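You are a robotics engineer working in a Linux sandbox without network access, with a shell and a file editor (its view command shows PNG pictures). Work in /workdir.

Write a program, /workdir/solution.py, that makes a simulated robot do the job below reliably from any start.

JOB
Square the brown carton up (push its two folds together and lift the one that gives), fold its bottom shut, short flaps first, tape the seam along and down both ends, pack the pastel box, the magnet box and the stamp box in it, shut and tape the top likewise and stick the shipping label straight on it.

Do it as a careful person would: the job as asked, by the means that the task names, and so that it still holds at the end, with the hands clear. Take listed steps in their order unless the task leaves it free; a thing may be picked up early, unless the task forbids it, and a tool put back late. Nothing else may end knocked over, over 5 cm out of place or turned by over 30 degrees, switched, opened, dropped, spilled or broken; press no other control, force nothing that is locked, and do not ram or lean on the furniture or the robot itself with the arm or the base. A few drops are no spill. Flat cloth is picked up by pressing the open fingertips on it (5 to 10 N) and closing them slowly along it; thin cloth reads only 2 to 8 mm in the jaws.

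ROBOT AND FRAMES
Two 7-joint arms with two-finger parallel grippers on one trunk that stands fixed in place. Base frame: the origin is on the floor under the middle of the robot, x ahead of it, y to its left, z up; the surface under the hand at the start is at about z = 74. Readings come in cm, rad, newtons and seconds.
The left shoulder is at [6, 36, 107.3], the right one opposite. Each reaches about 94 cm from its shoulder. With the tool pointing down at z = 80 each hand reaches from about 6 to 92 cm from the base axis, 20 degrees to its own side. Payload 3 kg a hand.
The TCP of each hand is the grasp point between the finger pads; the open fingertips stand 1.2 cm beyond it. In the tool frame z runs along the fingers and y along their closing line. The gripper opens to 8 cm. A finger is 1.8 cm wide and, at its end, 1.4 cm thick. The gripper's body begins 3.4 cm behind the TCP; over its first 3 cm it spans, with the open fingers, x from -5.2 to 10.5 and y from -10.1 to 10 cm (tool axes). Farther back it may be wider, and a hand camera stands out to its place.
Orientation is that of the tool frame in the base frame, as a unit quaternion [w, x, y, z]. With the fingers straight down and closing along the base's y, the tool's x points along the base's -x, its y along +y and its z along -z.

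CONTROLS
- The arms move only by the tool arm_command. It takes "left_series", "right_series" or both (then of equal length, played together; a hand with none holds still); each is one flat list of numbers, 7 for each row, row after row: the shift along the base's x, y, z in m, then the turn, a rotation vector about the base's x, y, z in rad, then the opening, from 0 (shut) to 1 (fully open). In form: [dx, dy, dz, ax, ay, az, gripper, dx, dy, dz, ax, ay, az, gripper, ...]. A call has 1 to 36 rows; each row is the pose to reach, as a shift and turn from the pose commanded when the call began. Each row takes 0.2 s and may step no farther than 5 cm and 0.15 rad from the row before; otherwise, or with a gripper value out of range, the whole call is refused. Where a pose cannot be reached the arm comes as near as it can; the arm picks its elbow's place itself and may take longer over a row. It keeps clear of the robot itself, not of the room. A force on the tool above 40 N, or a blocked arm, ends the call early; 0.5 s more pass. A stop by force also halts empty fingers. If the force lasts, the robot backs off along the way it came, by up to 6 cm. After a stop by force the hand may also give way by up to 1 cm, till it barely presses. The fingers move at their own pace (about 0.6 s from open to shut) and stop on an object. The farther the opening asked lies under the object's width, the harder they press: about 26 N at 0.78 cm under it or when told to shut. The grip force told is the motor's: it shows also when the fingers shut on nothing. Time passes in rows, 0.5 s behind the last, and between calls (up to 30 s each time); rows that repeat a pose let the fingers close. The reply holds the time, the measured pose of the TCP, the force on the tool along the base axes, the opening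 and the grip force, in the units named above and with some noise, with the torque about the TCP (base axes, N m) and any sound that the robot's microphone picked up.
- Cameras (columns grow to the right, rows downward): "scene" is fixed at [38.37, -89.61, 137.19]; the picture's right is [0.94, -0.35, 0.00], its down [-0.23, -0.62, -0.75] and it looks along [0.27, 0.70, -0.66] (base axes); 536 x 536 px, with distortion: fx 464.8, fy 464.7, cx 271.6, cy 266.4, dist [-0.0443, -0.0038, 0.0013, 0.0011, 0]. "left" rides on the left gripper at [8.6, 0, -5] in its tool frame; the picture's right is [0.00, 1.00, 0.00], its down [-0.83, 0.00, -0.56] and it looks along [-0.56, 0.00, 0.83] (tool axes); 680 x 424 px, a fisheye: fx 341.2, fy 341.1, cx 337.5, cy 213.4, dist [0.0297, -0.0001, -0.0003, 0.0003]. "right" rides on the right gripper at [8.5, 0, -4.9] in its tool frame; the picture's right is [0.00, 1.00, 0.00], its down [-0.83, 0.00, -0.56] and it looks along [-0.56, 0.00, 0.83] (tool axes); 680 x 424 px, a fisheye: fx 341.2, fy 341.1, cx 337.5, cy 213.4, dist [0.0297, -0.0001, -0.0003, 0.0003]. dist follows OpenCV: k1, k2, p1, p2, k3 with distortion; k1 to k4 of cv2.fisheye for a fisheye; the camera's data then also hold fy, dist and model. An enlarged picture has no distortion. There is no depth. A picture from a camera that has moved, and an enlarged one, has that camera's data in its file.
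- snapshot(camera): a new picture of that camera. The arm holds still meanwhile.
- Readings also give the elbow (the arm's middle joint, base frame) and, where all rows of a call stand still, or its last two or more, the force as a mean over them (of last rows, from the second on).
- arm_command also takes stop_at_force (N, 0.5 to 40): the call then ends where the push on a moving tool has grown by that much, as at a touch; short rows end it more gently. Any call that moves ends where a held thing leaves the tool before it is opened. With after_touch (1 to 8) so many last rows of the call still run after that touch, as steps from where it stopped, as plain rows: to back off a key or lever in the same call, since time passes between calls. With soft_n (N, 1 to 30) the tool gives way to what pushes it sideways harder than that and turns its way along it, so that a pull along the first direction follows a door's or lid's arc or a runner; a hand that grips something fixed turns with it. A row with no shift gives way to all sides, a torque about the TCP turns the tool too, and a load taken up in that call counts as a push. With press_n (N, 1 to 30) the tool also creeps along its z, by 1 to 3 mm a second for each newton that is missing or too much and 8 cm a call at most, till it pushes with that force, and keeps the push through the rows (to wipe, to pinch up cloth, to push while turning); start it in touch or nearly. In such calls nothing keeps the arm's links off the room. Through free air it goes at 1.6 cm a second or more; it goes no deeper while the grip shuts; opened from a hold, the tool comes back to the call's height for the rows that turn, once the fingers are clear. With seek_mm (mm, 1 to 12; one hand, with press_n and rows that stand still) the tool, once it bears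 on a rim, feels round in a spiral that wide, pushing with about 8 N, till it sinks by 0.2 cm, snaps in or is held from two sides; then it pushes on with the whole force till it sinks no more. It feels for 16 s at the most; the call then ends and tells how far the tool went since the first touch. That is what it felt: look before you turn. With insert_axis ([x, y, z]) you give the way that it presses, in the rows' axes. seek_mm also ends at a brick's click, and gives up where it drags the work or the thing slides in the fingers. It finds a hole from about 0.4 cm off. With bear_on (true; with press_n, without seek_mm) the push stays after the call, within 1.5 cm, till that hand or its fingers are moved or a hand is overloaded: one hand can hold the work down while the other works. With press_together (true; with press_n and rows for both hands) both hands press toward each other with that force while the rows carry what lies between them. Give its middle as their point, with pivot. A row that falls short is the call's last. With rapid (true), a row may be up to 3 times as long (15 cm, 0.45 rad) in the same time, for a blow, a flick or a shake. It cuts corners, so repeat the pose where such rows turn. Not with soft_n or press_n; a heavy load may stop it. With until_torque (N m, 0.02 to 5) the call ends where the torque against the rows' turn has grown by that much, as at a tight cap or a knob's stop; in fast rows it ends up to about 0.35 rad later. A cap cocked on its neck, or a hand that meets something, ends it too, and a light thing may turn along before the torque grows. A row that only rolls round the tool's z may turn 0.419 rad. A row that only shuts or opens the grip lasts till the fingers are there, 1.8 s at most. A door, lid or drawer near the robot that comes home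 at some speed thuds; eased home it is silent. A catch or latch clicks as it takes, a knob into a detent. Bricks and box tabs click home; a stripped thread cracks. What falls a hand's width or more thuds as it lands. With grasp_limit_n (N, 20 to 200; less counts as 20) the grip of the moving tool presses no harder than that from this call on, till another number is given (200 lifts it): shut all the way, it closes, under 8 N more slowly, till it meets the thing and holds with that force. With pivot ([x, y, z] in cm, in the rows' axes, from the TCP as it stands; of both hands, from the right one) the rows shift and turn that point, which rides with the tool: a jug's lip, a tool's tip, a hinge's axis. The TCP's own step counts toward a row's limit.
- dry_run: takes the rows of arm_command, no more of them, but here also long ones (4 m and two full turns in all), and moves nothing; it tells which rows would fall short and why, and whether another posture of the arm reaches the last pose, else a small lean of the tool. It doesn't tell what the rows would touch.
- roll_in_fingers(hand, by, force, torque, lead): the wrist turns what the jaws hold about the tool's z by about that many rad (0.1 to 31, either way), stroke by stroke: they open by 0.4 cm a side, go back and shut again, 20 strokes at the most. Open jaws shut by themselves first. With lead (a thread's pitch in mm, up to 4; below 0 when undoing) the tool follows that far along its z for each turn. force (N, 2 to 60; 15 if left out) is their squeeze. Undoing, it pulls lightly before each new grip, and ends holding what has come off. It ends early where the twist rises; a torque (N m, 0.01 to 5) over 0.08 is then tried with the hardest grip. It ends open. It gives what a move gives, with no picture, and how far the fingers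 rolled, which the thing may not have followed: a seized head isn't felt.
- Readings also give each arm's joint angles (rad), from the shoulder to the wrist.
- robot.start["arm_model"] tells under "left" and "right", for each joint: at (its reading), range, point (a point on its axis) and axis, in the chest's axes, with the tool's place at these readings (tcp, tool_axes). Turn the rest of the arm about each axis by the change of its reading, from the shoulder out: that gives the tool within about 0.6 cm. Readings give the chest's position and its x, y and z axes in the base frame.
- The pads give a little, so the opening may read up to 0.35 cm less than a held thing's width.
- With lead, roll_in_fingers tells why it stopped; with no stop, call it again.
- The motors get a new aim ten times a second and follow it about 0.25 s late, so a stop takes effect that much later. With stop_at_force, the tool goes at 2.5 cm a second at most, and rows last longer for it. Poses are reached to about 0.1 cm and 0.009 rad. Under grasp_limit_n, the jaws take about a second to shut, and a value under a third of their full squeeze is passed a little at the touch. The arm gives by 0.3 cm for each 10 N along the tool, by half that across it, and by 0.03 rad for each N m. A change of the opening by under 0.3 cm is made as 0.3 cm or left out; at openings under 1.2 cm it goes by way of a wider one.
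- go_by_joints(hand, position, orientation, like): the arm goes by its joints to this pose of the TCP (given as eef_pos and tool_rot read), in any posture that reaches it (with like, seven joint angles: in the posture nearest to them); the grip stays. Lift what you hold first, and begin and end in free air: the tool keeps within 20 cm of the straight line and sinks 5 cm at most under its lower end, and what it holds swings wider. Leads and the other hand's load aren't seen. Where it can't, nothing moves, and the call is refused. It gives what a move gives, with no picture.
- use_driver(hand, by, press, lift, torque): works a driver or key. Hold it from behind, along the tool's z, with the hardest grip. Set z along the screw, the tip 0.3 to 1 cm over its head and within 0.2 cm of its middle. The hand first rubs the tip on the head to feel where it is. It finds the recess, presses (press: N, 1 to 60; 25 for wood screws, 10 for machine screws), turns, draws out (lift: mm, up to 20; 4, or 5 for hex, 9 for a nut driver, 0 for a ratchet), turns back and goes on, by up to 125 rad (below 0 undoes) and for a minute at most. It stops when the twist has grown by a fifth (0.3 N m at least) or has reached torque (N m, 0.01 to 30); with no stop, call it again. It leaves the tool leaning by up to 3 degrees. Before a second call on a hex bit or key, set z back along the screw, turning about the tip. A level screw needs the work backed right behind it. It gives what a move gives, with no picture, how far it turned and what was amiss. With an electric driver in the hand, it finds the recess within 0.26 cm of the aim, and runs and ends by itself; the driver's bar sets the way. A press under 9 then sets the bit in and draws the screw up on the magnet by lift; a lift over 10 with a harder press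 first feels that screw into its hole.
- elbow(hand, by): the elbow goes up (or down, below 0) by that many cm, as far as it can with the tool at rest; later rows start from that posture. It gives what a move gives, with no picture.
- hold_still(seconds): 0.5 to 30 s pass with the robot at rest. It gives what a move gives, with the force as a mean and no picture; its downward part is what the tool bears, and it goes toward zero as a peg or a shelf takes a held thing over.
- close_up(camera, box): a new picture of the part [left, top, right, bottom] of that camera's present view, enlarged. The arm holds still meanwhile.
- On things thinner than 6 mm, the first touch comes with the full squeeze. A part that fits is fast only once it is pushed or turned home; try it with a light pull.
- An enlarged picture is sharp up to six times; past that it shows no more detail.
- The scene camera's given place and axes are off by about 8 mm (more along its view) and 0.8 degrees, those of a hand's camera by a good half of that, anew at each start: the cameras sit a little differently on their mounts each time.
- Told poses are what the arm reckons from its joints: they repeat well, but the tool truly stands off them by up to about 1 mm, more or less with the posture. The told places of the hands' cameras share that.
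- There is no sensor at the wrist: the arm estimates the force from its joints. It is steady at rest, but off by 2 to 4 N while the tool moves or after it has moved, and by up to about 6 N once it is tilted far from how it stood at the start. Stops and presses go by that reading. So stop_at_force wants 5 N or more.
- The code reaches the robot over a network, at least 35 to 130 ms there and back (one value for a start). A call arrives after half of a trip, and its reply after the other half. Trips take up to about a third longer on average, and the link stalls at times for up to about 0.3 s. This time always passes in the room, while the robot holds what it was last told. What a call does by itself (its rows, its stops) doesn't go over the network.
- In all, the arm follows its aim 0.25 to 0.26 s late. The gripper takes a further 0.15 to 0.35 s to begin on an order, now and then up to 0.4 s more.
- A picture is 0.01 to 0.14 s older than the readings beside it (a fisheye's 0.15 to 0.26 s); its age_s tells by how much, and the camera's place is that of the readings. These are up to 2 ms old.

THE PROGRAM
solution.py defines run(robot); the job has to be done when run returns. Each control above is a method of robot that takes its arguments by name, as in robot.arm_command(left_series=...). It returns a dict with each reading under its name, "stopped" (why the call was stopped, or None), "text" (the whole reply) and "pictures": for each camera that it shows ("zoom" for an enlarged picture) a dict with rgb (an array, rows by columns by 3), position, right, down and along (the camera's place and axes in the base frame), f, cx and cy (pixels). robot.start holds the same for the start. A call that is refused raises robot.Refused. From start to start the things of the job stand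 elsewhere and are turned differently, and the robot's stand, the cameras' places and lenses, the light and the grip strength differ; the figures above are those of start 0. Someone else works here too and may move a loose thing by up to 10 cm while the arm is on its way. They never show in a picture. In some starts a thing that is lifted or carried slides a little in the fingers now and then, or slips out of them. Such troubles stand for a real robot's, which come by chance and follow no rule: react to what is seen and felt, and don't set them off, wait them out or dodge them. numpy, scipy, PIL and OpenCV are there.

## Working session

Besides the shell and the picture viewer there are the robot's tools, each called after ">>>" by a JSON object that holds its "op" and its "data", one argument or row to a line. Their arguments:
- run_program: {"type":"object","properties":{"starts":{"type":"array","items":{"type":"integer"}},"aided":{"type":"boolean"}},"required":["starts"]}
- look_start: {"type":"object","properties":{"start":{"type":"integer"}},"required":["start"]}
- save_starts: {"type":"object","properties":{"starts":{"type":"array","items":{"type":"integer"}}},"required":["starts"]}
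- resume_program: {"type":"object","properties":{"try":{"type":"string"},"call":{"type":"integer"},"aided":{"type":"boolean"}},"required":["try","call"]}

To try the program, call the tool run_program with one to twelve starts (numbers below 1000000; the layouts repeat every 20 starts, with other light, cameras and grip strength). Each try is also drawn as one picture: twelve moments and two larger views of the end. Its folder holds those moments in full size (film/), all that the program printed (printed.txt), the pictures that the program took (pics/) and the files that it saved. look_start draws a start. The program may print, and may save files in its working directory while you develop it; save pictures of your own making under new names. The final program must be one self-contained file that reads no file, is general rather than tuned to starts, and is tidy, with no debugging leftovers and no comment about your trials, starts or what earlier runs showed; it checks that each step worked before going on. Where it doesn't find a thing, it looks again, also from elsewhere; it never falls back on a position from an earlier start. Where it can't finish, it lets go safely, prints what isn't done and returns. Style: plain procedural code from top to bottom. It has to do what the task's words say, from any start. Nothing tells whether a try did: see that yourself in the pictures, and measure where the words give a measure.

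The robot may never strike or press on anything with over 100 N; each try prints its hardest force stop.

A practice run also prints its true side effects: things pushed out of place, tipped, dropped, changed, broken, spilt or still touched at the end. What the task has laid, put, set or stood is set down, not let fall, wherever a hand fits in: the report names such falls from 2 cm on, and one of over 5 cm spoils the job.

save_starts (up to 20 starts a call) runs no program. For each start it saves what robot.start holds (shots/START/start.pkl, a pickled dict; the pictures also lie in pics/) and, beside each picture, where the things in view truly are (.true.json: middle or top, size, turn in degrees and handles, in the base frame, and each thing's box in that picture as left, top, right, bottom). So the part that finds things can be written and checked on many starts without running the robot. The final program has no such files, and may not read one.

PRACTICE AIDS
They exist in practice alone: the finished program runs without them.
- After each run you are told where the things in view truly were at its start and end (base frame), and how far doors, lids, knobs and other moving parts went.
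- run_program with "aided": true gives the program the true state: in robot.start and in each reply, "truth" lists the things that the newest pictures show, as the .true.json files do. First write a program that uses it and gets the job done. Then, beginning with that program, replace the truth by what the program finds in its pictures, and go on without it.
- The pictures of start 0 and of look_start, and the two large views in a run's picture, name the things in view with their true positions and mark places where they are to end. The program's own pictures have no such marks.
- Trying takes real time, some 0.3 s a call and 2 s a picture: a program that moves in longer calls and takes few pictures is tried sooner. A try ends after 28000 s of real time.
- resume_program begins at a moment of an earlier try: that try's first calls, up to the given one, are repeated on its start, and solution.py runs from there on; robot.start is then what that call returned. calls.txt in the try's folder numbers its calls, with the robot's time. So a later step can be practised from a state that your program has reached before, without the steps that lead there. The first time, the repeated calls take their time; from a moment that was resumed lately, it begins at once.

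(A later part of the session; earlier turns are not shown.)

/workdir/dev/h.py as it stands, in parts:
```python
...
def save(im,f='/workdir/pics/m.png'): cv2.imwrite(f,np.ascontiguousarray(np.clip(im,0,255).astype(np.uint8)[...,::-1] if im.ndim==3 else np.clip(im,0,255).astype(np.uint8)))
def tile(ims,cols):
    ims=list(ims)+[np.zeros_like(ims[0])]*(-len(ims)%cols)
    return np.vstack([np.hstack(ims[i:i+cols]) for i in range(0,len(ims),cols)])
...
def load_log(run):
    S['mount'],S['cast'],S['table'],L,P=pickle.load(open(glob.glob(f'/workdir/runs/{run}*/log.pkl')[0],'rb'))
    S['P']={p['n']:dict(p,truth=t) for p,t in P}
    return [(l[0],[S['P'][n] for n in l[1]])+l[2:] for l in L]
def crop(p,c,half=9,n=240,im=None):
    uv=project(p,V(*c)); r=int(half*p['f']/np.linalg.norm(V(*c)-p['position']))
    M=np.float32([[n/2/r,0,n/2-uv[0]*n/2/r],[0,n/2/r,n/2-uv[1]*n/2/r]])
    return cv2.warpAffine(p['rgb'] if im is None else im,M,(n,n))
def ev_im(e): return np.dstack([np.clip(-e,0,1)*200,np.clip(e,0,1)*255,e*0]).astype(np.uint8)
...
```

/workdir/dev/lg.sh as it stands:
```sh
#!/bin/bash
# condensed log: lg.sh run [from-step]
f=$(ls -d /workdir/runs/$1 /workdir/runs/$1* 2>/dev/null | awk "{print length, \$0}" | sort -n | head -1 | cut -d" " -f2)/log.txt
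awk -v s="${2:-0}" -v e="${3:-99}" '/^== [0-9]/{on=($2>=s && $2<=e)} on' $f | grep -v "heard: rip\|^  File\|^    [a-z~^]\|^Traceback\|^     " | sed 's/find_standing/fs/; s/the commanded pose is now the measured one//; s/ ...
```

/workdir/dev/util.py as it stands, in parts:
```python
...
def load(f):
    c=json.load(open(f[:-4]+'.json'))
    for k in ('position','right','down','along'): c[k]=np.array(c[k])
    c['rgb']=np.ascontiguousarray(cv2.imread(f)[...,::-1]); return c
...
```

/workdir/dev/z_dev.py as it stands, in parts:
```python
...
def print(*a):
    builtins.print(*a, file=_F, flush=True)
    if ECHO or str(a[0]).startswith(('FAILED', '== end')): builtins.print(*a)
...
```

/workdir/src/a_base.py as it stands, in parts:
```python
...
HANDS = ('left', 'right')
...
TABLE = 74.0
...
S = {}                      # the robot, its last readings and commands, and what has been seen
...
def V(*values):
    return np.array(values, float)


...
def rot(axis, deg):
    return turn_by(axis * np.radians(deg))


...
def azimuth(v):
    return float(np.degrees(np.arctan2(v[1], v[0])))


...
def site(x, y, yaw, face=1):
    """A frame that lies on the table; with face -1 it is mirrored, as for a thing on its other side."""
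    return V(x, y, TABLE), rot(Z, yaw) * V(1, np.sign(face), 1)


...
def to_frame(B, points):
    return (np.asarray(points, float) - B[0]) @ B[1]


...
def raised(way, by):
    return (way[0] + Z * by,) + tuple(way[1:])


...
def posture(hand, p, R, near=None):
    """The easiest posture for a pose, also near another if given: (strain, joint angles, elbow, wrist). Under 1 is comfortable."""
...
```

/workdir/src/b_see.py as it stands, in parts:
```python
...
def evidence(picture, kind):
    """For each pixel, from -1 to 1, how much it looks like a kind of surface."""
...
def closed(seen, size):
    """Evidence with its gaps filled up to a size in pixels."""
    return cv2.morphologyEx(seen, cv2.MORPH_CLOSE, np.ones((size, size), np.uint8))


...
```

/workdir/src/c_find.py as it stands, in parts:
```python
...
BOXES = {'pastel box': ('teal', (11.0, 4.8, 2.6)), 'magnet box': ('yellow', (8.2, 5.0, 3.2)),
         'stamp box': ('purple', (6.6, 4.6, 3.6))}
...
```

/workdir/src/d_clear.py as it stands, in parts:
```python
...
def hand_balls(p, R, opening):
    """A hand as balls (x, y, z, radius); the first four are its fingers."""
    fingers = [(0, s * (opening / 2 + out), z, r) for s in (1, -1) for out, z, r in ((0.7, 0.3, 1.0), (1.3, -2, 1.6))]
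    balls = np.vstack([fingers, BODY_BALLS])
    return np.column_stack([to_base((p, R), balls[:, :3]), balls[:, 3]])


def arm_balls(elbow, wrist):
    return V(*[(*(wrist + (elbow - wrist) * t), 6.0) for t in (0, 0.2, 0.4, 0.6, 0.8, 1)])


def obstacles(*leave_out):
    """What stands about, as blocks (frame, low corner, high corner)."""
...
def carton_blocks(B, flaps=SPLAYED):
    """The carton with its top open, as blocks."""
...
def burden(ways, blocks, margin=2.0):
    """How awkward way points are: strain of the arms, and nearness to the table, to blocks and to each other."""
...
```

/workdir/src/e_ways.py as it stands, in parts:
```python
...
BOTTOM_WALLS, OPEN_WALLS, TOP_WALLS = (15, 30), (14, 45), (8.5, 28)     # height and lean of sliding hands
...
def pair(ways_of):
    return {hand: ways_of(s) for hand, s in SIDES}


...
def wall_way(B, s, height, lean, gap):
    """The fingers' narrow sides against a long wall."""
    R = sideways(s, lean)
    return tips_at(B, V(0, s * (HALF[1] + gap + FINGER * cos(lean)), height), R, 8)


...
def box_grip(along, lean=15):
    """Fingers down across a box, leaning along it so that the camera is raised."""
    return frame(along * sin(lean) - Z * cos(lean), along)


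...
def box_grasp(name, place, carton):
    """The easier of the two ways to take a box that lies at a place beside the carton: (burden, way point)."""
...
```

```bash
cd /workdir; cat dev/z_dev.py | head -150; W=220 dev/lg.sh 095_start207 8 8 | head -40
```

```text
# ================= development wrapper =================
import re, pickle, time, traceback, builtins
_F = open('log.txt', 'w'); ECHO = True
def print(*a):
    builtins.print(*a, file=_F, flush=True)
    if ECHO or str(a[0]).startswith(('FAILED', '== end')): builtins.print(*a)
_T = {}
class Spy:
    def __init__(self, robot, n):
        self.r, self.n, self.start, self.Refused = robot, n, robot.start, robot.Refused
    def __getattr__(self, name):
        def call(**kw):
            STATES[self.n] = pickle.dumps({k: v for k, v in S.items() if k not in ('robot', 'read', 'pictures', 'held', 'held2')})
            self.n += 1
            try: r = getattr(self.r, name)(**kw)
            except self.Refused as e:
                print(f'   #{self.n} REFUSED {name} {str(e)[:150]}'); self.n -= 1; raise
            if name == 'snapshot': _T.update({t['name'].replace('brown carton ', ''): dict(t, n=self.n) for t in r.get('truth') or []})
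            for t in r.get('truth') or []:
                if not t['name'].startswith('brown'):
                    c = V(*t['centre'], t['yaw'] / 10); old = WAS.setdefault(t['name'], c)
                    r0 = r; r = {**S['read'], **r}; hs = [h for h in HANDS if S['opening'][h] == 0 and np.linalg.norm(V(*r[h + '_eef_pos']) - c[:3]) < 7 and (r[h + '_gripper_width'] > 1.5 or 'shipp' in t['name'])]
                    if hs:
                        h = hs[0]; loc = (c[:3] - V(*r[h + '_eef_pos'])) @ Rotation.from_quat(np.roll(r[h + '_tool_rot'], -1)).as_matrix(); was = HELD.setdefault(t['name'], loc); WAS[t['name']] = c
                        if np.abs(loc - was).max() > (0.3 if 'shipp' not in t['name'] else 9): print(f"   #{self.n} SLID {t['name'][:10]} {rd(was)}>{rd(loc)} yaw {t['yaw']} tilt {t['tilt']}"); HELD[t['name']] = loc
                        continue
                    HELD.pop(t['name'], None)
                    if np.abs(wrap((c - old) * 10) / 10)[3] > 0.4 or np.abs(c - old)[:3].max() > 0.35: print(f"   #{self.n} MOVED {t['name'][:10]} {rd(old[:3])}>{rd(c[:3])} yaw {old[3] * 10:.0f}>{t['yaw']:.0f} tilt {t['tilt']}"); WAS[t['name']] = c
            if TAPING and name == 'arm_command' and 'right_series' in kw:
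                T = {t['name']: t for t in r.get('truth') or []}; R = Rotation.from_quat(np.roll(r['right_tool_rot'], -1)).as_matrix(); B = site(*S['carton']); p = V(*r['right_eef_pos'])
                G = R @ (rot(Y, -16) @ down(0)).T; line = f"      {self.n} roller{rd(to_frame(B, p + G @ (ROLLER - V(-4.6, -1.75, 2.9))) - Z * TAPING)} sw{np.degrees(np.arctan2(-(G[:, 0] @ B[1][:, 0]), -G[2, 0])):.0f} F{rd(V(*r['right_contact_force']) @ B[1], 0)} M{V(*r['right_wrist_torque']) @ B[1][:, 1]:.2f} g{r['right_grasp_force']:.0f} w{r['right_gripper_width']:.2f} FL{rd(V(*r['left_contact_force']) @ B[1], 0)}"
                if 'red tape gun' in T: line += f" gun{rd((V(*T['red tape gun']['centre']) - p) @ R)}"
                if 'brown carton' in T: line += f" wall{rd(to_frame(B, V(*T['brown carton']['centre']))[:2])}{wrap(T['brown carton']['yaw'] - S['carton'][2], 90):.0f}"
                print(line.replace('.0,', ',').replace('.0]', ']'), *re.findall('heard: [a-z, ]*', r['text']))
            m = ' | '.join(l for l in r['text'].split('\n') if not l.startswith(('clock', 'left_', 'right_', 'chest')) and 'joints allow' not in l and 'stops so far' not in l and 'picture' not in l)
            if TAPING and m.startswith('heard'): m = ''
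            if VERBOSE and name == 'arm_command' or (m and name != 'snapshot' and not ('as much as was asked' in m and QUIET)):
                print(f'   #{self.n} {name[:6]}', ' '.join(f"{h[0].upper()}{np.round(r[h + '_eef_pos'], 1).tolist()}F{np.round(r[h + '_contact_force']).astype(int).tolist()}w{r[h + '_gripper_width']:.1f}" for h in HANDS if h + '_series' in kw or kw.get('hand') == h).replace(' ', ''), m.replace('out of reach, approached as far as the arm can', 'OOR').replace('(the readings are from after the stop); the commanded pose is now the measured one', '')[:220])
            return r
        return call
TAPING = 0; VERBOSE = False; QUIET = True
def rd(a, k=1): return str(np.round(np.asarray(a, float), k).tolist()).replace(' ', '')
def fresh(): return {k: t for k, t in _T.items() if t['n'] > S['robot'].n - 8}
def true_standing(yaw):
    T = fresh(); pv = {k: V(*t['pivot']) for k, t in T.items() if k.endswith('flap')}
    us = [V(*t['axis']) for k, t in T.items() if k.endswith('flap') and k.split()[0] in ('front', 'back')]
    u = us[0] * np.sign(us[0] @ V(cos(yaw), sin(yaw), 0))
    pv.update({k.replace('brown carton', 'front'): V(*t['centre']) for k, t in T.items() if k in ('brown carton', 'back wall', 'left wall', 'right wall')})
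    m = {w: np.mean([p for k, p in pv.items() if k.startswith(w)], 0) for w in ('front', 'back', 'left', 'right') if any(k.startswith(w) for k in pv)}
    c = (m['front'] + m['back']) / 2 if 'front' in m and 'back' in m else (m['left'] + m['right']) / 2
    return V(c[0], c[1], azimuth(u))
def flaps_now():
    T = fresh()
    return ' '.join(e[0] + ':' + ','.join(f"{T[k]['now']:.0f}" if k in T else '?' for k in [f'{w} {e} flap' for w in ('front', 'back', 'left', 'right')]) for e in ('bottom', 'top')) + ' th' + ','.join(f"{T[k]['now']:.0f}" for k in ('right wall', 'left wall') if k in T)[:3]
LOG = []; STATES = {}; PICS = []; WAS = {}; HELD = {}
def _wrap(name, show):
    f = globals()[name]
    def g(*a, **k):
        t = time.process_time(); r = f(*a, **k)
        try: s = show(r, *a, **k)
        except Exception as e: s = f'{r} ({e!r})'[:150]
        if s: print(f"  #{S['robot'].n} {name}: {s}" + (f' {time.process_time() - t:.0f}s' if time.process_time() - t > 3 else ''))
        if name.startswith('find_') and a: LOG.append((name, [p['n'] for p in a[0]], a[1:], k, r, fresh()))
        return r
    globals()[name] = g
def _lying(r, *a):
    s = f'{rd(r[0])} fill {r[1]:.2f}'
    if 'brown carton' in fresh():
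        t = fresh()['brown carton']; yaw = t['yaw'] + 90; c = V(*t['centre']) - rot(Z, yaw) @ Y * 7.5
        s += f" err {rd(r[0][:3] - V(c[0], c[1], yaw))} {flaps_now().split()[-1]}"
    return s
def _standing(r, *a):
    s = f'{rd(r[0][:3])}{rd(r[0][3:], 0)} fill {r[1]:.2f}'
    if fresh(): s += f' err {rd(r[0][:3] - true_standing(r[0][2]))} {flaps_now()}'
    return s
def _thing(name, dy, per):
    def show(r, pics, *a, **k):
        n = a[0] if name is None else name
        if r is None: return f'{n} NOT FOUND'
        q = r[0] if isinstance(r, tuple) else r; t = fresh().get(n) or (_T.get(n) if len(pics) > 4 else None)
        return f'{n[:6]} {rd(q)}' + (f" err {rd([q[0] - t['centre'][0], q[1] - t['centre'][1], wrap(q[2] - t['yaw'] - dy, per)])} z{t['centre'][2]} tilt{t['tilt']}" if t else '')
    return show
_snap = snap
def snap(hand):
    p = _snap(hand); p['n'] = S['robot'].n; PICS.append(({k: v for k, v in p.items()}, fresh())); return p
_wrap('find_lying', _lying); _wrap('find_standing', _standing)
_wrap('find_gun', _thing('red tape gun', 0, 360)); _wrap('find_box', lambda r, *a, **k: (lambda s: None if 'look_from_home' in [f.name for f in traceback.extract_stack()] and (r is None or np.hypot(*(r[0] - S['boxes'][a[1]][0])[:2]) < 1.5) else s)(_thing(None, 0, 180)(r, *a, **k))); _wrap('find_label', _thing('shipping label', 90, 360))
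_wrap('find_sheet', lambda r, p, x, y, h: h > 8 and _thing('shipping label', 90, 180)(r, p))
_wrap('tape_shows', lambda r, *a: str(r)); _wrap('shows_inside', lambda r, *a: str(r))
_wrap('best_place', lambda r, *a: rd(r, 0)); _wrap('best_slide', lambda r, *a: rd(r[-1], 0))
def dev_run(robot, steps, resume=None, first=0, last=99, call=None):
    begin(robot); n = 0
    if call:
        S.update(pickle.loads(pickle.load(open(f'/workdir/runs/{resume}/states.pkl', 'rb'))[call])); n = call
    elif resume:
        old = pickle.load(open(f'/workdir/runs/{resume}/state{first}.pkl', 'rb')); n = old.pop('n'); S.update(old)
    S['robot'] = Spy(robot, n)
    if n: S.setdefault('gun rest', S['gun']); S.setdefault('caution', 1.7); S['gun'], S['gun rest'] = (V(*S[k], 1)[:4] for k in ('gun', 'gun rest'))
    try:
        for i, step in list(enumerate(steps))[first:last + 1]:
            print(f"== {i} {getattr(step, '__name__', '')} at call {S['robot'].n} t={S['read']['clock']:.0f}")
            pickle.dump({**{k: v for k, v in S.items() if k not in ('robot', 'read', 'pictures')}, 'n': S['robot'].n}, open(f'state{i}.pkl', 'wb'))
            step()
        print(f"== end at call {S['robot'].n} t={S['read']['clock']:.0f}")
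        pickle.dump({**{k: v for k, v in S.items() if k not in ('robot', 'read', 'pictures')}, 'n': S['robot'].n}, open(f'state{i + 1}.pkl', 'wb'))
    except Exception:
        tb = traceback.extract_tb(__import__('sys').exc_info()[2])
        print('FAILED at call', S['robot'].n, '>'.join(f.name for f in tb[1:]), traceback.format_exc().splitlines()[-1], tb[-1].line[:80] if tb[-1].name != 'need' else '')
        builtins.print(traceback.format_exc(), file=_F, flush=True)
    pickle.dump(STATES, open('states.pkl', 'wb'))
    pickle.dump((S['mount'], S['cast'], S.get('table'), LOG, PICS), open('log.pkl', 'wb'))
def see(name, cam='scene', at=None, n=45):
    """scene zoom on a point"""
    if at is not None:
        if 'scene' not in _T: _T['scene'] = dict(S['robot'].snapshot(camera='scene')['pictures']['scene'], n=-99)
        c = _T['scene']; d = at - c['position']; u, v = c['cx'] + c['f'] * (d @ c['right']) / (d @ c['along']), c['cy'] + c['f'] * (d @ c['down']) / (d @ c['along'])
        u, v = np.clip([u, v], n, 535 - n)
        r = S['robot'].close_up(camera='scene', box=[int(u - n), int(v - n), int(u + n), int(v + n)]); im = r['pictures']['zoom']['rgb']
    else:
        r = S['robot'].snapshot(camera=cam); im = r['pictures'][cam]['rgb']
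    note(r); SEEN.append(im); cv2.imwrite(f'see{len(SEEN):02}.png', im[..., ::-1])
    t = [t for t in r.get('truth') or [] if t['name'] == name]
    return t and (t[0]['centre'], t[0]['yaw'], t[0]['tilt'])
SEEN = []
def ends(top):
    """dev: pictures of both tape ends"""
    B = site(*S['carton'])
    hover({'left': [(to_base(B, V(20, 16, 0)), rot(X, -10) @ down(-110), 8)], 'right': [(to_base(B, V(-18, -12, 0)), down(50), 8)]})
    for h, s in SIDES:
        p = snap(h); c = to_base(B, V(s * 11.4, 0, top - 2.5)); uv = project(p, c); r = 9 * p['f'] / np.linalg.norm(c - p['position'])
        z = S['robot'].close_up(camera=h, box=[int(v) for v in np.clip((uv[0] - r, uv[1] - r, uv[0] + r, uv[1] + r), 0, (679, 423, 679, 423))])
        note(z); SEEN.append(0); cv2.imwrite(f'see{len(SEEN):02}.png', z['pictures']['zoom']['rgb'][..., ::-1])
    hover({'right': [(V(30, -25, HIGH), down(0), 8)]})
    see('', at=to_base(B, V(-11.4, 0, top - 2.5)), n=40)
    see('', at=to_base(B, V(11.4, 0, top - 2.5)), n=40)
_wrap('take_label', lambda r, *a: f'slew {r}')
_wrap('label_hangs', lambda r, p, tool: str(r) + ' %.2f' % np.mean(sample(p, evidence(p, 'label'), to_base(tool, np.stack((lambda a, b: [a, 0.5 - 0.26 * b, b])(*np.meshgrid(np.arange(-3, 3.1, 0.3), np.arange(3, 9.1, 0.3))), -1))) > 0))
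_run_tape = run_tape
def run_tape(B, top, f):
    global TAPING
    TAPING = top
    try: _run_tape(B, top, f)
    finally: TAPING = 0
== 8 pack at call 355 t=588
  #361 find_box: pastel [64.6,7,168.5] err [2.1,-0.5,0.5] z75.3 tilt0
   #365 arm_co L[64.6,7,79.8]F[-1,-2,-1]w3.8 stopped in row 3 (left hand): the held thing left the tool; 
  #375 find_box: pastel [62.8,7.4,-10] err [0.1,-0,1] z75.3 tilt0
  #382 find_box: pastel [65.1,6.8,-10.2] err [2.5,-0.6,0.8] z75.3 tilt0
  #391 find_box: pastel [62.7,7.4,-10.5] err [0.1,-0,0.5] z75.3 tilt0
  #398 find_box: pastel [65,6.9,-10.5] err [2.4,-0.5,0.5] z75.3 tilt0
  #407 find_box: pastel [62.8,7.4,-11] err [0.1,-0,0] z75.3 tilt0
  #414 find_box: pastel [64.9,6.9,-10] err [2.3,-0.5,1] z75.3 tilt0
  #423 find_box: pastel [62.8,7.3,-10.5] err [0.1,-0.1,0.5] z75.3 tilt0
  #430 find_box: pastel [65,6.8,-10.2] err [2.4,-0.6,0.8] z75.3 tilt0
  #439 find_box: pastel [62.6,7.4,-11] err [0,-0,0] z75.3 tilt0
  #446 find_box: pastel [65,6.9,-11] err [2.4,-0.5,0] z75.3 tilt0
  #455 find_box: pastel [62.8,7.4,-11] err [0.1,-0,0] z75.3 tilt0
  #462 find_box: pastel [64.9,6.8,-10] err [2.3,-0.6,1] z75.3 tilt0
  #471 find_box: pastel [62.7,7.4,-10.2] err [0.1,-0,0.8] z75.3 tilt0
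  #478 find_box: pastel [65,6.9,-10] err [2.4,-0.5,1] z75.3 tilt0
  #487 find_box: pastel [62.7,7.4,-11.5] err [0.1,-0,-0.5] z75.3 tilt0
FAILED at call 487 pack <run_path>.Failed: the pastel box could not be packed raise Failed('the %s could not be packed' % name)
<run_path>.Failed: the pastel box could not be packed
```

```bash
cd /workdir; W=230 dev/lg.sh 095_start211 7 9 | head -70; echo ------; W=230 dev/lg.sh 095_start200 10 10 | head -40
```

```text
== 7 open_top at call 336 t=572
  #336 best_slide: [50,-18,52]
  #353 fs: [50,-18,53.1][90,2,-0,-2,0] fill 0.99 err [0.1,-0,0.8] b:?,?,92,93 t:1,1,0,-0 th88,
  #359 fs: [50,-18,53.1][90,2,-0,-3,-0] fill 0.99 err [0.1,-0,0.8] b:?,?,92,93 t:1,1,0,-0 th88,
  #386 find_box: pastel [34.9,14.7,107.5] err [0.2,-0.3,0.5] z75.3 tilt0
  #386 fs: [50.1,-18,52.2][90,-69,-68,-31,-17] fill 0.98 err [0.1,0.1,1.5] b:?,?,92,93 t:-70,-70,-16,-16 th88,
== 8 pack at call 386 t=658
  #391 find_box: pastel [34.7,15,107.2] err [-0,0,0.2] z75.3 tilt0
  #397 fs: [50.1,-18,52.1][90,-71,-70,-15,-20] fill 0.99 err [0.1,0.1,1.4] b:90,?,?,93 t:-70,-70,-16,-16 th88,
   #401 SLID pastel box [-0.4,0,1.4]>[-0.5,0,1.8] yaw 142 tilt 0
  #410 find_box: pastel [50.5,-18.2,139.8] err [0.1,0,-2.2] z75.7 tilt0
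  #410 fs: [50.1,-18.2,52.2][90,-70,-68,-24,-17] fill 0.84 err [0.1,-0.1,1.5] b:?,?,92,93 t:-70,-70,-16,-16 th88,
  #410 shows_inside: True
  #415 find_box: magnet [44.2,8.7,65.5] err [0,-0,0.5] z75.6 tilt0
  #421 fs: [50.2,-18.2,51.7][90,-68,-68,-15,-19] fill 0.87 err [0.2,-0.1,1] b:90,90,?,93 t:-70,-70,-16,-16 th88,
  #435 find_box: magnet [50.4,-18,136] err [-0.1,0.4,-6] z78.6 tilt0
  #435 fs: [50.1,-18.1,52][90,-70,-67,-16,-18] fill 0.81 err [0.1,-0,1.3] b:?,?,92,93 t:-70,-70,-16,-16 th88,
  #435 shows_inside: True
  #441 find_box: stamp  [67.4,10,18.5] err [-0,0.1,-1.5] z75.8 tilt0
  #447 fs: [50.1,-18.1,52][90,-70,-70,-18,-19] fill 0.84 err [0.1,-0,1.3] b:90,90,?,93 t:-70,-70,-16,-16 th88,
   #451 SLID stamp box [-0.5,-0.1,1.9]>[-0.5,-0,2.4] yaw 142 tilt 0
   #453 SLID stamp box [-0.5,-0,2.4]>[-0.7,0,2.8] yaw 142 tilt 0
   #454 MOVED stamp box [54.1,-13.5,96.1]>[53.9,-13.4,76.5] yaw 142>142 tilt 0
   #454 arm_co L[54.2,-13.5,91.7]F[-1,0,0]w2 heard: thud | stopped in row 4 (left hand): the held thing left the tool; 
  #465 find_box: stamp  [53.9,-14.5,146] err [0,-1.1,4] z76.5 tilt0
  #465 fs: [50.1,-18.1,51.8][90,-69,-68,-16,-17] fill 0.75 err [0.1,-0,1.1] b:?,?,92,90 t:-70,-70,-16,-16 th88,
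  #465 shows_inside: True
== 9 fold_top at call 465 t=794
   #472 MOVED pastel box [50.4,-18.3,75.7]>[50.7,-17.9,75.7] yaw 142>142 tilt 0
   #472 MOVED magnet box [50.5,-18.4,78.6]>[50.8,-18,78.6] yaw 142>142 tilt 0
   #472 MOVED stamp box [53.9,-13.4,76.5]>[54.3,-13,76.5] yaw 142>141 tilt 0
  #483 fs: [50.5,-17.7,50.8][90,-70,-68,90,90] fill 0.87 err [0.2,-0.1,0.9] b:?,?,92,90 t:-70,-70,102,81 th88,
   #489 MOVED pastel box [50.7,-17.9,75.7]>[49.7,-17.1,75.7] yaw 142>142 tilt 0
   #489 MOVED magnet box [50.8,-18,78.6]>[49.8,-17.2,78.6] yaw 142>142 tilt 0
   #489 MOVED stamp box [54.3,-13,76.5]>[53.2,-12.2,76.5] yaw 141>142 tilt 0
   #489 arm_co L[45,-13.4,90.7]F[-3,2,3]w8.0R[56.2,-22.5,90.8]F[1,-3,2]w8 stopped in row 17 (left hand): the force on the tool passed its limit at 46 N 
  #497 fs: [49.2,-16.6,50.6][90,10,-22,90,90] fill 0.88 err [0,0.2,0.3] b:?,?,92,90 t:7,-20,101,81 th88,
   #504 MOVED pastel box [49.7,-17.1,75.7]>[48.4,-16.1,75.7] yaw 142>142 tilt 0
   #504 MOVED magnet box [49.8,-17.2,78.6]>[48.5,-16.2,78.6] yaw 142>142 tilt 0
   #504 MOVED stamp box [53.2,-12.2,76.5]>[52,-11.2,76.5] yaw 142>141 tilt 0
   #504 arm_co L[43.8,-12.2,90.7]F[-4,4,3]w8.0R[54.9,-21.3,90.7]F[3,-3,2]w8 stopped in row 13 (left hand): the force on the tool passed its limit at 46 N 
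  #512 fs: [47.9,-15.8,51.1][90,8,-19,90,90] fill 0.89 err [0,-0.1,0.8] b:?,?,92,90 t:7,-18,101,81 th88,
   #519 MOVED pastel box [48.4,-16.1,75.7]>[47.2,-15.2,75.7] yaw 142>143 tilt 0
   #519 MOVED magnet box [48.5,-16.2,78.6]>[47.3,-15.4,78.6] yaw 142>143 tilt 0
   #519 MOVED stamp box [52,-11.2,76.5]>[50.7,-10.3,76.5] yaw 141>142 tilt 0
   #519 arm_co L[42.4,-11.5,90.8]F[-5,4,4]w8.0R[53.7,-20.6,90.7]F[2,-4,2]w8 stopped in row 13 (left hand): the force on the tool passed its limit at 56 N 
  #527 fs: [46.8,-14.9,51.6][90,8,-17,90,90] fill 0.89 err [0.1,-0,0.5] b:?,?,92,90 t:7,-17,101,81 th88,
FAILED at call 527 fold_top <run_path>.Failed: the long flaps did not stay folded raise Failed('the long flaps did not stay folded')
<run_path>.Failed: the long flaps did not stay folded

------
== 10 tape_top at call 519 t=845
  #519 best_slide: [56,-26,18]
   #522 REFUSED go_by_joints it found no way there; nothing moved
   #523 REFUSED go_by_joints it found no way there; nothing moved
   #529 REFUSED go_by_joints it found no way there; nothing moved
   #529 arm_co L[42.5,-20.4,109]F[0,4,-2]w8 left hand OOR: row 17 (row 17: the arm would meet the other arm; short by 1.6 cm and 0.017 rad)
FAILED at call 529 tape_top>seal>slide_carton>approach>hover <run_path>.Failed: the hands did not get over their work raise Failed('the hands did not get over their work')
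    B, S['flaps'] = slide_carton(lambda B: taping_burden(B, top), 18, top, S['flaps'], walls)
<run_path>.Failed: the hands did not get over their work
```

```bash
cd /workdir; ls runs/095_start211; tail -12 runs/095_start211/printed.txt | cut -c1-400; cd dev; cat > t1.py <<'E'
from h import *
L=load_log('095_start207')
p=S['P'][361]; name='pastel box'; colour,size=BOXES[name]; x,y=62.6,7.4
coloured=evidence(p,colour)
others = np.max([evidence(p, c) for c, _ in BOXES.values() if c != colour] + [evidence(p, 'red'), evidence(p, 'dark')], 0)
seen = closed(np.maximum(evidence(p, 'thing') - np.maximum(others, 0), coloured), 3)
reach = 0.8 * size[1] * p['f'] / np.linalg.norm(p['position'] - V(x, y, TABLE))
by_colour = cv2.distanceTransform((coloured <= 0.2).astype(np.uint8), cv2.DIST_L2, 3) < reach
v=seen * np.where(seen > 0, by_colour, evidence(p, 'cardboard') < 0)
c=(x,y,76)
save(tile([crop(p,c,13,380),crop(p,c,13,380,ev_im(coloured)),crop(p,c,13,380,ev_im(v))],3))
E
python3 t1.py
```

```text
calls.txt
film
film.png
log.pkl
log.txt
pics
printed.txt
solution.py
state0.pkl
state1.pkl
state2.pkl
state3.pkl
state4.pkl
state5.pkl
state6.pkl
state7.pkl
state8.pkl
state9.pkl
states.pkl
FAILED at call 527 fold_top <run_path>.Failed: the long flaps did not stay folded raise Failed('the long flaps did not stay folded')
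```

View /workdir/pics/m.png

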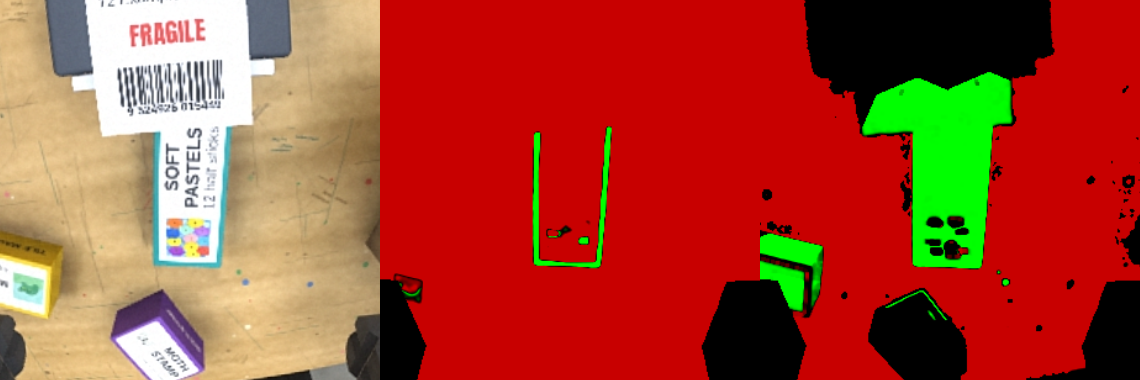

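```bash
cd /workdir; W=250 dev/lg.sh 095_start202 7 8 | head -60 | cut -c1-260
```

```text
== 7 open_top at call 271 t=448
  #271 best_slide: [62,-21,60]
   #279 arm_co L[51.3,-15.2,100.8]F[-2,-1,0]w8.0R[71.7,-27.1,96.8]F[0,1,1]w8 right hand OOR: row 1 (row 1: the arm is stretched; short by 4 cm and 0 rad)
  #287 fs: [61.7,-20.8,60.4][90,2,1,-1,2] fill 0.98 err [-0.1,0,0.3] b:?,?,92,93 t:1,1,0,-0 th88,
  #295 find_box: pastel [56.4,0.9,1] err [-0,-0,-1] z75.3 tilt0
   #300 MOVED pastel box [56.4,0.9,75.3]>[64.4,3.7,75.3] yaw -178>-171 tilt 0
  #309 find_box: stamp  [80.6,-0.2,51.2] err [-0.1,-0,0.2] z75.8 tilt0
   #315 MOVED stamp box [80.7,-0.2,75.8]>[78,0.6,75.8] yaw 51>51 tilt 0
  #325 fs: [61.7,-20.7,60.4][90,2,1,-0,0] fill 0.98 err [-0.1,0.1,0.3] b:?,?,92,93 t:1,1,0,-0 th88,
  #353 fs: [61.6,-20.6,59.5][90,-67,-64,-16,-14] fill 0.97 err [-0,0,1] b:?,?,92,93 t:-70,-68,-16,-16 th88,
== 8 pack at call 353 t=585
  #359 find_box: pastel [64.3,3.8,9] err [-0.1,-0,0] z75.3 tilt0
  #365 fs: [61.6,-20.5,59.5][90,-68,-64,-14,-21] fill 0.98 err [-0,0.1,1] b:90,90,?,93 t:-70,-68,-16,-16 th88
   #370 SLID pastel box [-0.4,-0,1.4]>[-0.6,-0,1.8] yaw -30 tilt 0
  #379 find_box: pastel [61.5,-20.5,148.5] err [-0.3,0.2,-1.5] z75.7 tilt0
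  #379 fs: [61.5,-20.6,59.2][90,-67,-64,-16,-14] fill 0.83 err [-0.1,0.1,0.6] b:?,?,92,93 t:-70,-68,-16,-16 th88,
  #379 shows_inside: True
  #384 find_box: magnet [54.6,11.4,116] err [0.1,-0.1,0] z75.6 tilt0
  #390 fs: [61.5,-20.5,59][90,-70,-65,-17,-22] fill 0.89 err [-0.1,0.1,0.5] b:90,?,?,93 t:-70,-68,-16,-16 th88,
  #404 find_box: magnet [62.4,-21,141.8] err [0.5,-0.2,-8.2] z78.6 tilt0
  #404 fs: [61.5,-20.6,59.2][90,-67,-64,-16,-15] fill 0.80 err [-0.1,0,0.6] b:?,?,92,93 t:-70,-68,-16,-16 th88,
  #404 shows_inside: True
  #410 find_box: stamp  [77.9,0.5,52.5] err [-0.1,-0.1,1.5] z75.8 tilt0
   #412 arm_co L[78.3,0.6,78.6]F[-2,0,-1]w6.6 the left forearm leant on something, up to 27 N
   #413 arm_co L[78.3,0.6,78.7]F[0,0,2]w4.4 the left forearm leant on something, up to 29 N
   #414 arm_co L[77.9,0.5,80.8]F[0,0,-2]w4.4 the left forearm leant on something, up to 19 N
  #416 fs: [61.5,-20.6,58.9][90,-69,-65,-21,-23] fill 0.84 err [-0.1,0.2,0.4] b:90,90,?,93 t:-70,-68,-16,-16 th88,
  #442 fs: [61.5,-20.6,59.2][90,-66,-64,-15,-14] fill 0.80 err [-0.1,0.2,0.6] b:?,?,91,93 t:-70,-68,-16,-16 th88,
  #442 shows_inside: False
  #450 find_box: stamp  [77.7,0.4,52.5] err [-0.1,-0.1,0.5] z75.8 tilt0
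  #457 find_box: stamp  [77.7,0.4,51.5] err [-0.1,-0.1,-0.5] z75.8 tilt0
   #459 MOVED pastel box [61.9,-20.8,75.7]>[61.9,-21.2,75.7] yaw -30>-31 tilt 0
   #459 arm_co L[78.1,0.4,78.5]F[-1,1,1]w6.6 the left forearm leant on something, up to 25 N
   #460 arm_co L[78,0.4,78.6]F[-2,2,7]w4.4 the left forearm leant on something, up to 24 N
   #461 arm_co L[77.7,0.4,80.7]F[0,0,-1]w4.4 the left forearm leant on something, up to 12 N
  #463 fs: [61.5,-20.7,58.7][90,-69,-66,-20,-25] fill 0.84 err [-0.1,0.3,0.6] b:90,90,?,93 t:-70,-68,-16,-16 th88,
  #489 fs: [61.5,-21,58.4][90,-67,-63,-16,-14] fill 0.80 err [-0,0,0.4] b:?,?,91,93 t:-70,-68,-17,-16 th88,
  #489 shows_inside: False
  #497 find_box: stamp  [77.6,0.2,50] err [-0,-0.2,-1] z75.8 tilt0
  #504 find_box: stamp  [77.6,0.3,51.8] err [-0,-0.1,0.8] z75.8 tilt0
   #506 arm_co L[77.9,0.3,78.4]F[0,-1,1]w6.6 the left forearm leant on something, up to 22 N
   #507 MOVED pastel box [61.9,-21.2,75.7]>[61.9,-21.6,75.7] yaw -31>-31 tilt 0
   #507 arm_co L[77.8,0.3,78.3]F[1,0,0]w4.5 the left forearm leant on something, up to 22 N
   #508 MOVED magnet box [61.9,-21.3,78.6]>[61.9,-21.7,78.6] yaw -31>-31 tilt 0
   #508 arm_co L[77.6,0.3,80.6]F[-1,-1,-1]w4.5 the left forearm leant on something, up to 20 N
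  #510 fs: [61.5,-21,58.4][90,-71,-68,-27,-24] fill 0.84 err [-0.1,0.3,1.2] b:90,90,?,93 t:-70,-68,-17,-16 th88,
  #536 fs: [61.5,-21.4,58.4][90,-67,-64,-17,-13] fill 0.80 err [-0.1,0,1.2] b:?,?,91,93 t:-70,-68,-16,-16 th88,
  #536 shows_inside: False
  #544 find_box: stamp  [77.5,0.2,52.5] err [-0.1,-0,0.5] z75.8 tilt0
  #551 find_box: stamp  [77.5,0.2,52] err [-0.1,-0,0] z75.8 tilt0
   #553 arm_co L[77.8,0.3,78.4]F[-1,0,0]w6.5 the left forearm leant on something, up to 21 N
   #554 arm_co L[77.8,0.2,78.4]F[-1,0,2]w4.5 the left forearm leant on something, up to 21 N
   #555 arm_co L[77.6,0.2,80.8]F[0,0,-2]w4.5 the left forearm leant on something, up to 15 N
  #557 fs: [61.5,-21.4,57.9][90,-69,-66,-19,-24] fill 0.84 err [-0.1,0.2,0.7] b:90,90,?,93 t:-70,-68,-16,-16 th88,
  #583 fs: [61.5,-21.4,57.9][90,-66,-65,-17,-16] fill 0.80 err [-0.1,0.1,0.7] b:?,?,91,93 t:-70,-68,-17,-16 th88,
  #583 shows_inside: False
  #591 find_box: stamp  [77.5,0.2,54] err [0,-0,2] z75.8 tilt0
  #598 find_box: stamp  [77.5,0.2,53] err [0,-0,1] z75.8 tilt0
   #600 arm_co L[77.8,0.2,78.4]F[-1,-2,1]w6.5 the left forearm leant on something, up to 18 N
   #601 arm_co L[77.8,0.2,78.4]F[0,0,6]w4.5 the left forearm leant on something, up to 18 N
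```

```bash
cd /workdir; sed -n 515,532p runs/095_start200/calls.txt | cut -c1-250; grep -n "#52[0-9]" runs/095_start200/log.txt | cut -c1-300; cd dev; cat > t2.py <<'E'
from h import *
np.set_printoptions(precision=1,suppress=True,linewidth=170)
st=pickle.load(open('/workdir/runs/095_start200/states.pkl','rb'))
for n in range(517,530):
    if n in st:
        s=pickle.loads(st[n]); print(n,s['carton'],[(h,s['aim'][h][0],round(azimuth(s['aim'][h][1][:,1])),s['aim'][h][1][:,2]) for h in HANDS])
E
python3 t2.py
```

```text
515 842.9 s arm_command
516 844.0 s hold_still
517 844.0 s snapshot
518 845.1 s hold_still
519 845.1 s snapshot
520 849.6 s go_by_joints
521 850.4 s arm_command
522 851.1 s arm_command
523 853.6 s go_by_joints
524 854.4 s arm_command
525 858.4 s go_by_joints
526 859.1 s arm_command
527 863.1 s go_by_joints
528 863.8 s arm_command
529 867.8 s arm_command
122:   #522 REFUSED go_by_joints it found no way there; nothing moved
123:   #523 REFUSED go_by_joints it found no way there; nothing moved
124:   #529 REFUSED go_by_joints it found no way there; nothing moved
125:   #529 arm_co L[42.5,-20.4,109.0]F[0,4,-2]w8.0 left hand OOR: row 17 (row 17: the arm would meet the other arm; short by 1.6 cm and 0.017 rad)
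517 [ 57.5 -29.8  62.3] [('left', array([ 54.5,  -8.8, 109. ]), 0, array([ 0. , -0.1, -1. ])), ('right', array([ 54.5, -50.8, 109. ]), 180, array([ 0. ,  0.1, -1. ]))]
518 [ 57.5 -29.8  62.3] [('left', array([ 54.5,  -8.8, 109. ]), 0, array([ 0. , -0.1, -1. ])), ('right', array([ 54.5, -50.8, 109. ]), 180, array([ 0. ,  0.1, -1. ]))]
519 [ 57.7 -29.8  62.3] [('left', array([ 54.5,  -8.8, 109. ]), 0, array([ 0. , -0.1, -1. ])), ('right', array([ 54.5, -50.8, 109. ]), 180, array([ 0. ,  0.1, -1. ]))]
520 [ 57.7 -29.8  62.3] [('left', array([ 54.5,  -8.8, 109. ]), 0, array([ 0. , -0.1, -1. ])), ('right', array([ 72.7, -37.7, 109. ]), -118, array([-0.4,  0.2, -0.9]))]
521 [ 57.7 -29.8  62.3] [('left', array([ 54.5,  -8.8, 109. ]), 0, array([ 0. , -0.1, -1. ])), ('right', array([ 72.7, -37.7, 109. ]), -118, array([-0.4,  0.2, -0.9]))]
522 [ 57.7 -29.8  62.3] [('left', array([ 54.5,  -8.8, 109. ]), 0, array([ 0. , -0.1, -1. ])), ('right', array([ 72.7, -37.7, 109. ]), -118, array([-0.4,  0.2, -0.9]))]
523 [ 57.7 -29.8  62.3] [('left', array([ 40.,  45., 109.]), 90, array([ 0.,  0., -1.])), ('right', array([ 72.7, -37.7, 109. ]), -118, array([-0.4,  0.2, -0.9]))]
524 [ 57.7 -29.8  62.3] [('left', array([ 40.,  45., 109.]), 90, array([ 0.,  0., -1.])), ('right', array([ 72.7, -37.7, 109. ]), -118, array([-0.4,  0.2, -0.9]))]
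525 [ 57.7 -29.8  62.3] [('left', array([ 40.,  45., 109.]), 90, array([ 0.,  0., -1.])), ('right', array([ 40., -45., 109.]), 90, array([ 0.,  0., -1.]))]
526 [ 57.7 -29.8  62.3] [('left', array([ 40.,  45., 109.]), 90, array([ 0.,  0., -1.])), ('right', array([ 40., -45., 109.]), 90, array([ 0.,  0., -1.]))]
527 [ 57.7 -29.8  62.3] [('left', array([ 40.,  45., 109.]), 90, array([ 0.,  0., -1.])), ('right', array([ 72.7, -37.7, 109. ]), -118, array([-0.4,  0.2, -0.9]))]
528 [ 57.7 -29.8  62.3] [('left', array([ 40.,  45., 109.]), 90, array([ 0.,  0., -1.])), ('right', array([ 72.7, -37.7, 109. ]), -118, array([-0.4,  0.2, -0.9]))]
```

```bash
cd /workdir/dev; cat > t2.py <<'E'
from h import *
np.set_printoptions(precision=1,suppress=True,linewidth=170)
st=pickle.load(open('/workdir/runs/095_start202/states.pkl','rb'))
S.update(pickle.loads(st[411]))
B=site(*S['carton']); name='stamp box'; place=S['boxes'][name][0]
print(S['carton'],S['flaps'],place,S['caution'],S['label'],S['card'])
carton=carton_blocks(B,S['flaps'])
b,way=box_grasp(name,place,carton); print(b,way[0],way[1])
for k in (0,180):
    w=(way[0],box_grip(rot(Z,place[2]+k)@X),6.6)
    s,q,e,wr=posture('left',*w[:2]); print(k,s,q,e,wr, burden({'left':[w]},obstacles(name)+carton,1.7))
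    balls=np.vstack([hand_balls(*w),arm_balls(e,wr)])
    for blk in carton+obstacles(name):
        local=to_frame(blk[0],balls[:,:3]); out=np.maximum(V(*blk[1])-local,local-V(*blk[2]))
        g=(np.linalg.norm(np.maximum(out,0),axis=1)+np.minimum(out.max(1),0)-balls[:,3])
        if g.min()<8: print('   ',blk[0][0],round(g.min(),1),g.argmin(),len(g))
st=pickle.load(open('/workdir/runs/095_start200/states.pkl','rb'))
S.update(pickle.loads(st[519])); B=site(*S['carton'])
for up in (0,10,20,26):
    print(up,burden(pair(lambda s:[raised(wall_way(B,s,*TOP_WALLS,1.8),up)]),[]), burden(pair(lambda s:[raised(wall_way(B,s,*TOP_WALLS,9),up)]),[]))
E
python3 t2.py; ls ../runs/095_start202/pics | sed -n 1,200p | tr '\n' ' ' | cut -c1-100; ls ../runs/095_start202/film
```

```text
[ 61.5 -20.6  59.2] [-66.9 -64.1 -16.1 -15.1] [77.9  0.5 52.5] 1.7 [ 78.5  15.2 -16.5] [ 92.2 -19.8   5.2]
0.0 [77.9  0.5 77.8] [[ 0.6  0.8  0.2]
 [ 0.8 -0.6  0.2]
 [ 0.3 -0.  -1. ]]
0 0.5852274440383716 [ 0.5  1.3 -0.1  0.7 -0.2  1.1 -1.6] [ 34.2  19.6 107.9] [67.5  1.4 97.7] 0.0
    [ 67.4 -10.8  84.1] 4.2 22 29
    [78.5 15.2 74. ] 3.7 20 29
    [78.5 15.2 74. ] 6.8 4 29
180 51.97154965443701 None None None 51.27154965443701
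000_left.json 000_left.png 000_right.json 000_right.png 000_scene.json 000_scene.png 006_left.json 0
00_0s.png
01_37s.png
02_90s.png
03_132s.png
04_213s.png
05_294s.png
06_465s.png
07_641s.png
08_794s.png
09_932s.png
10_1150s.png
11_1300s.pngTraceback (most recent call last):
  File "/workdir/dev/t2.py", line 12, in <module>
    balls=np.vstack([hand_balls(*w),arm_balls(e,wr)])
                                    ~~~~~~~~~^^^^^^
  File "/workdir/src/d_clear.py", line 17, in arm_balls
    return V(*[(*(wrist + (elbow - wrist) * t), 6.0) for t in (0, 0.2, 0.4, 0.6, 0.8, 1)])
                           ~~~~~~^~~~~~~
TypeError: unsupported operand type(s) for -: 'NoneType' and 'NoneType'
```

```bash
cd /workdir/dev; cat > t3.py <<'E'
from h import *
from PIL import Image
ims=[np.array(Image.open(f).convert('RGB').resize((560,560))) for f in ('/workdir/runs/095_start202/film/07_641s.png','/workdir/runs/095_start202/film/08_794s.png','/workdir/runs/095_start202/film/09_932s.png')]
print(Image.open('/workdir/runs/095_start202/film/07_641s.png').size)
save(tile(ims,3))
E
python3 t3.py; grep -h "leant" ../runs/09[0-5]*/log.txt | sed 's/.*the \(left\|right\) /\1 /' | cut -c1-30 | sort | uniq -c; grep -c "leant" ../runs/0[89]*/log.txt | grep -v ":0"
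```

```text
(640, 400)
     25 left forearm leant on somethin
../runs/082_start102/log.txt:2
../runs/095_start202/log.txt:25
```

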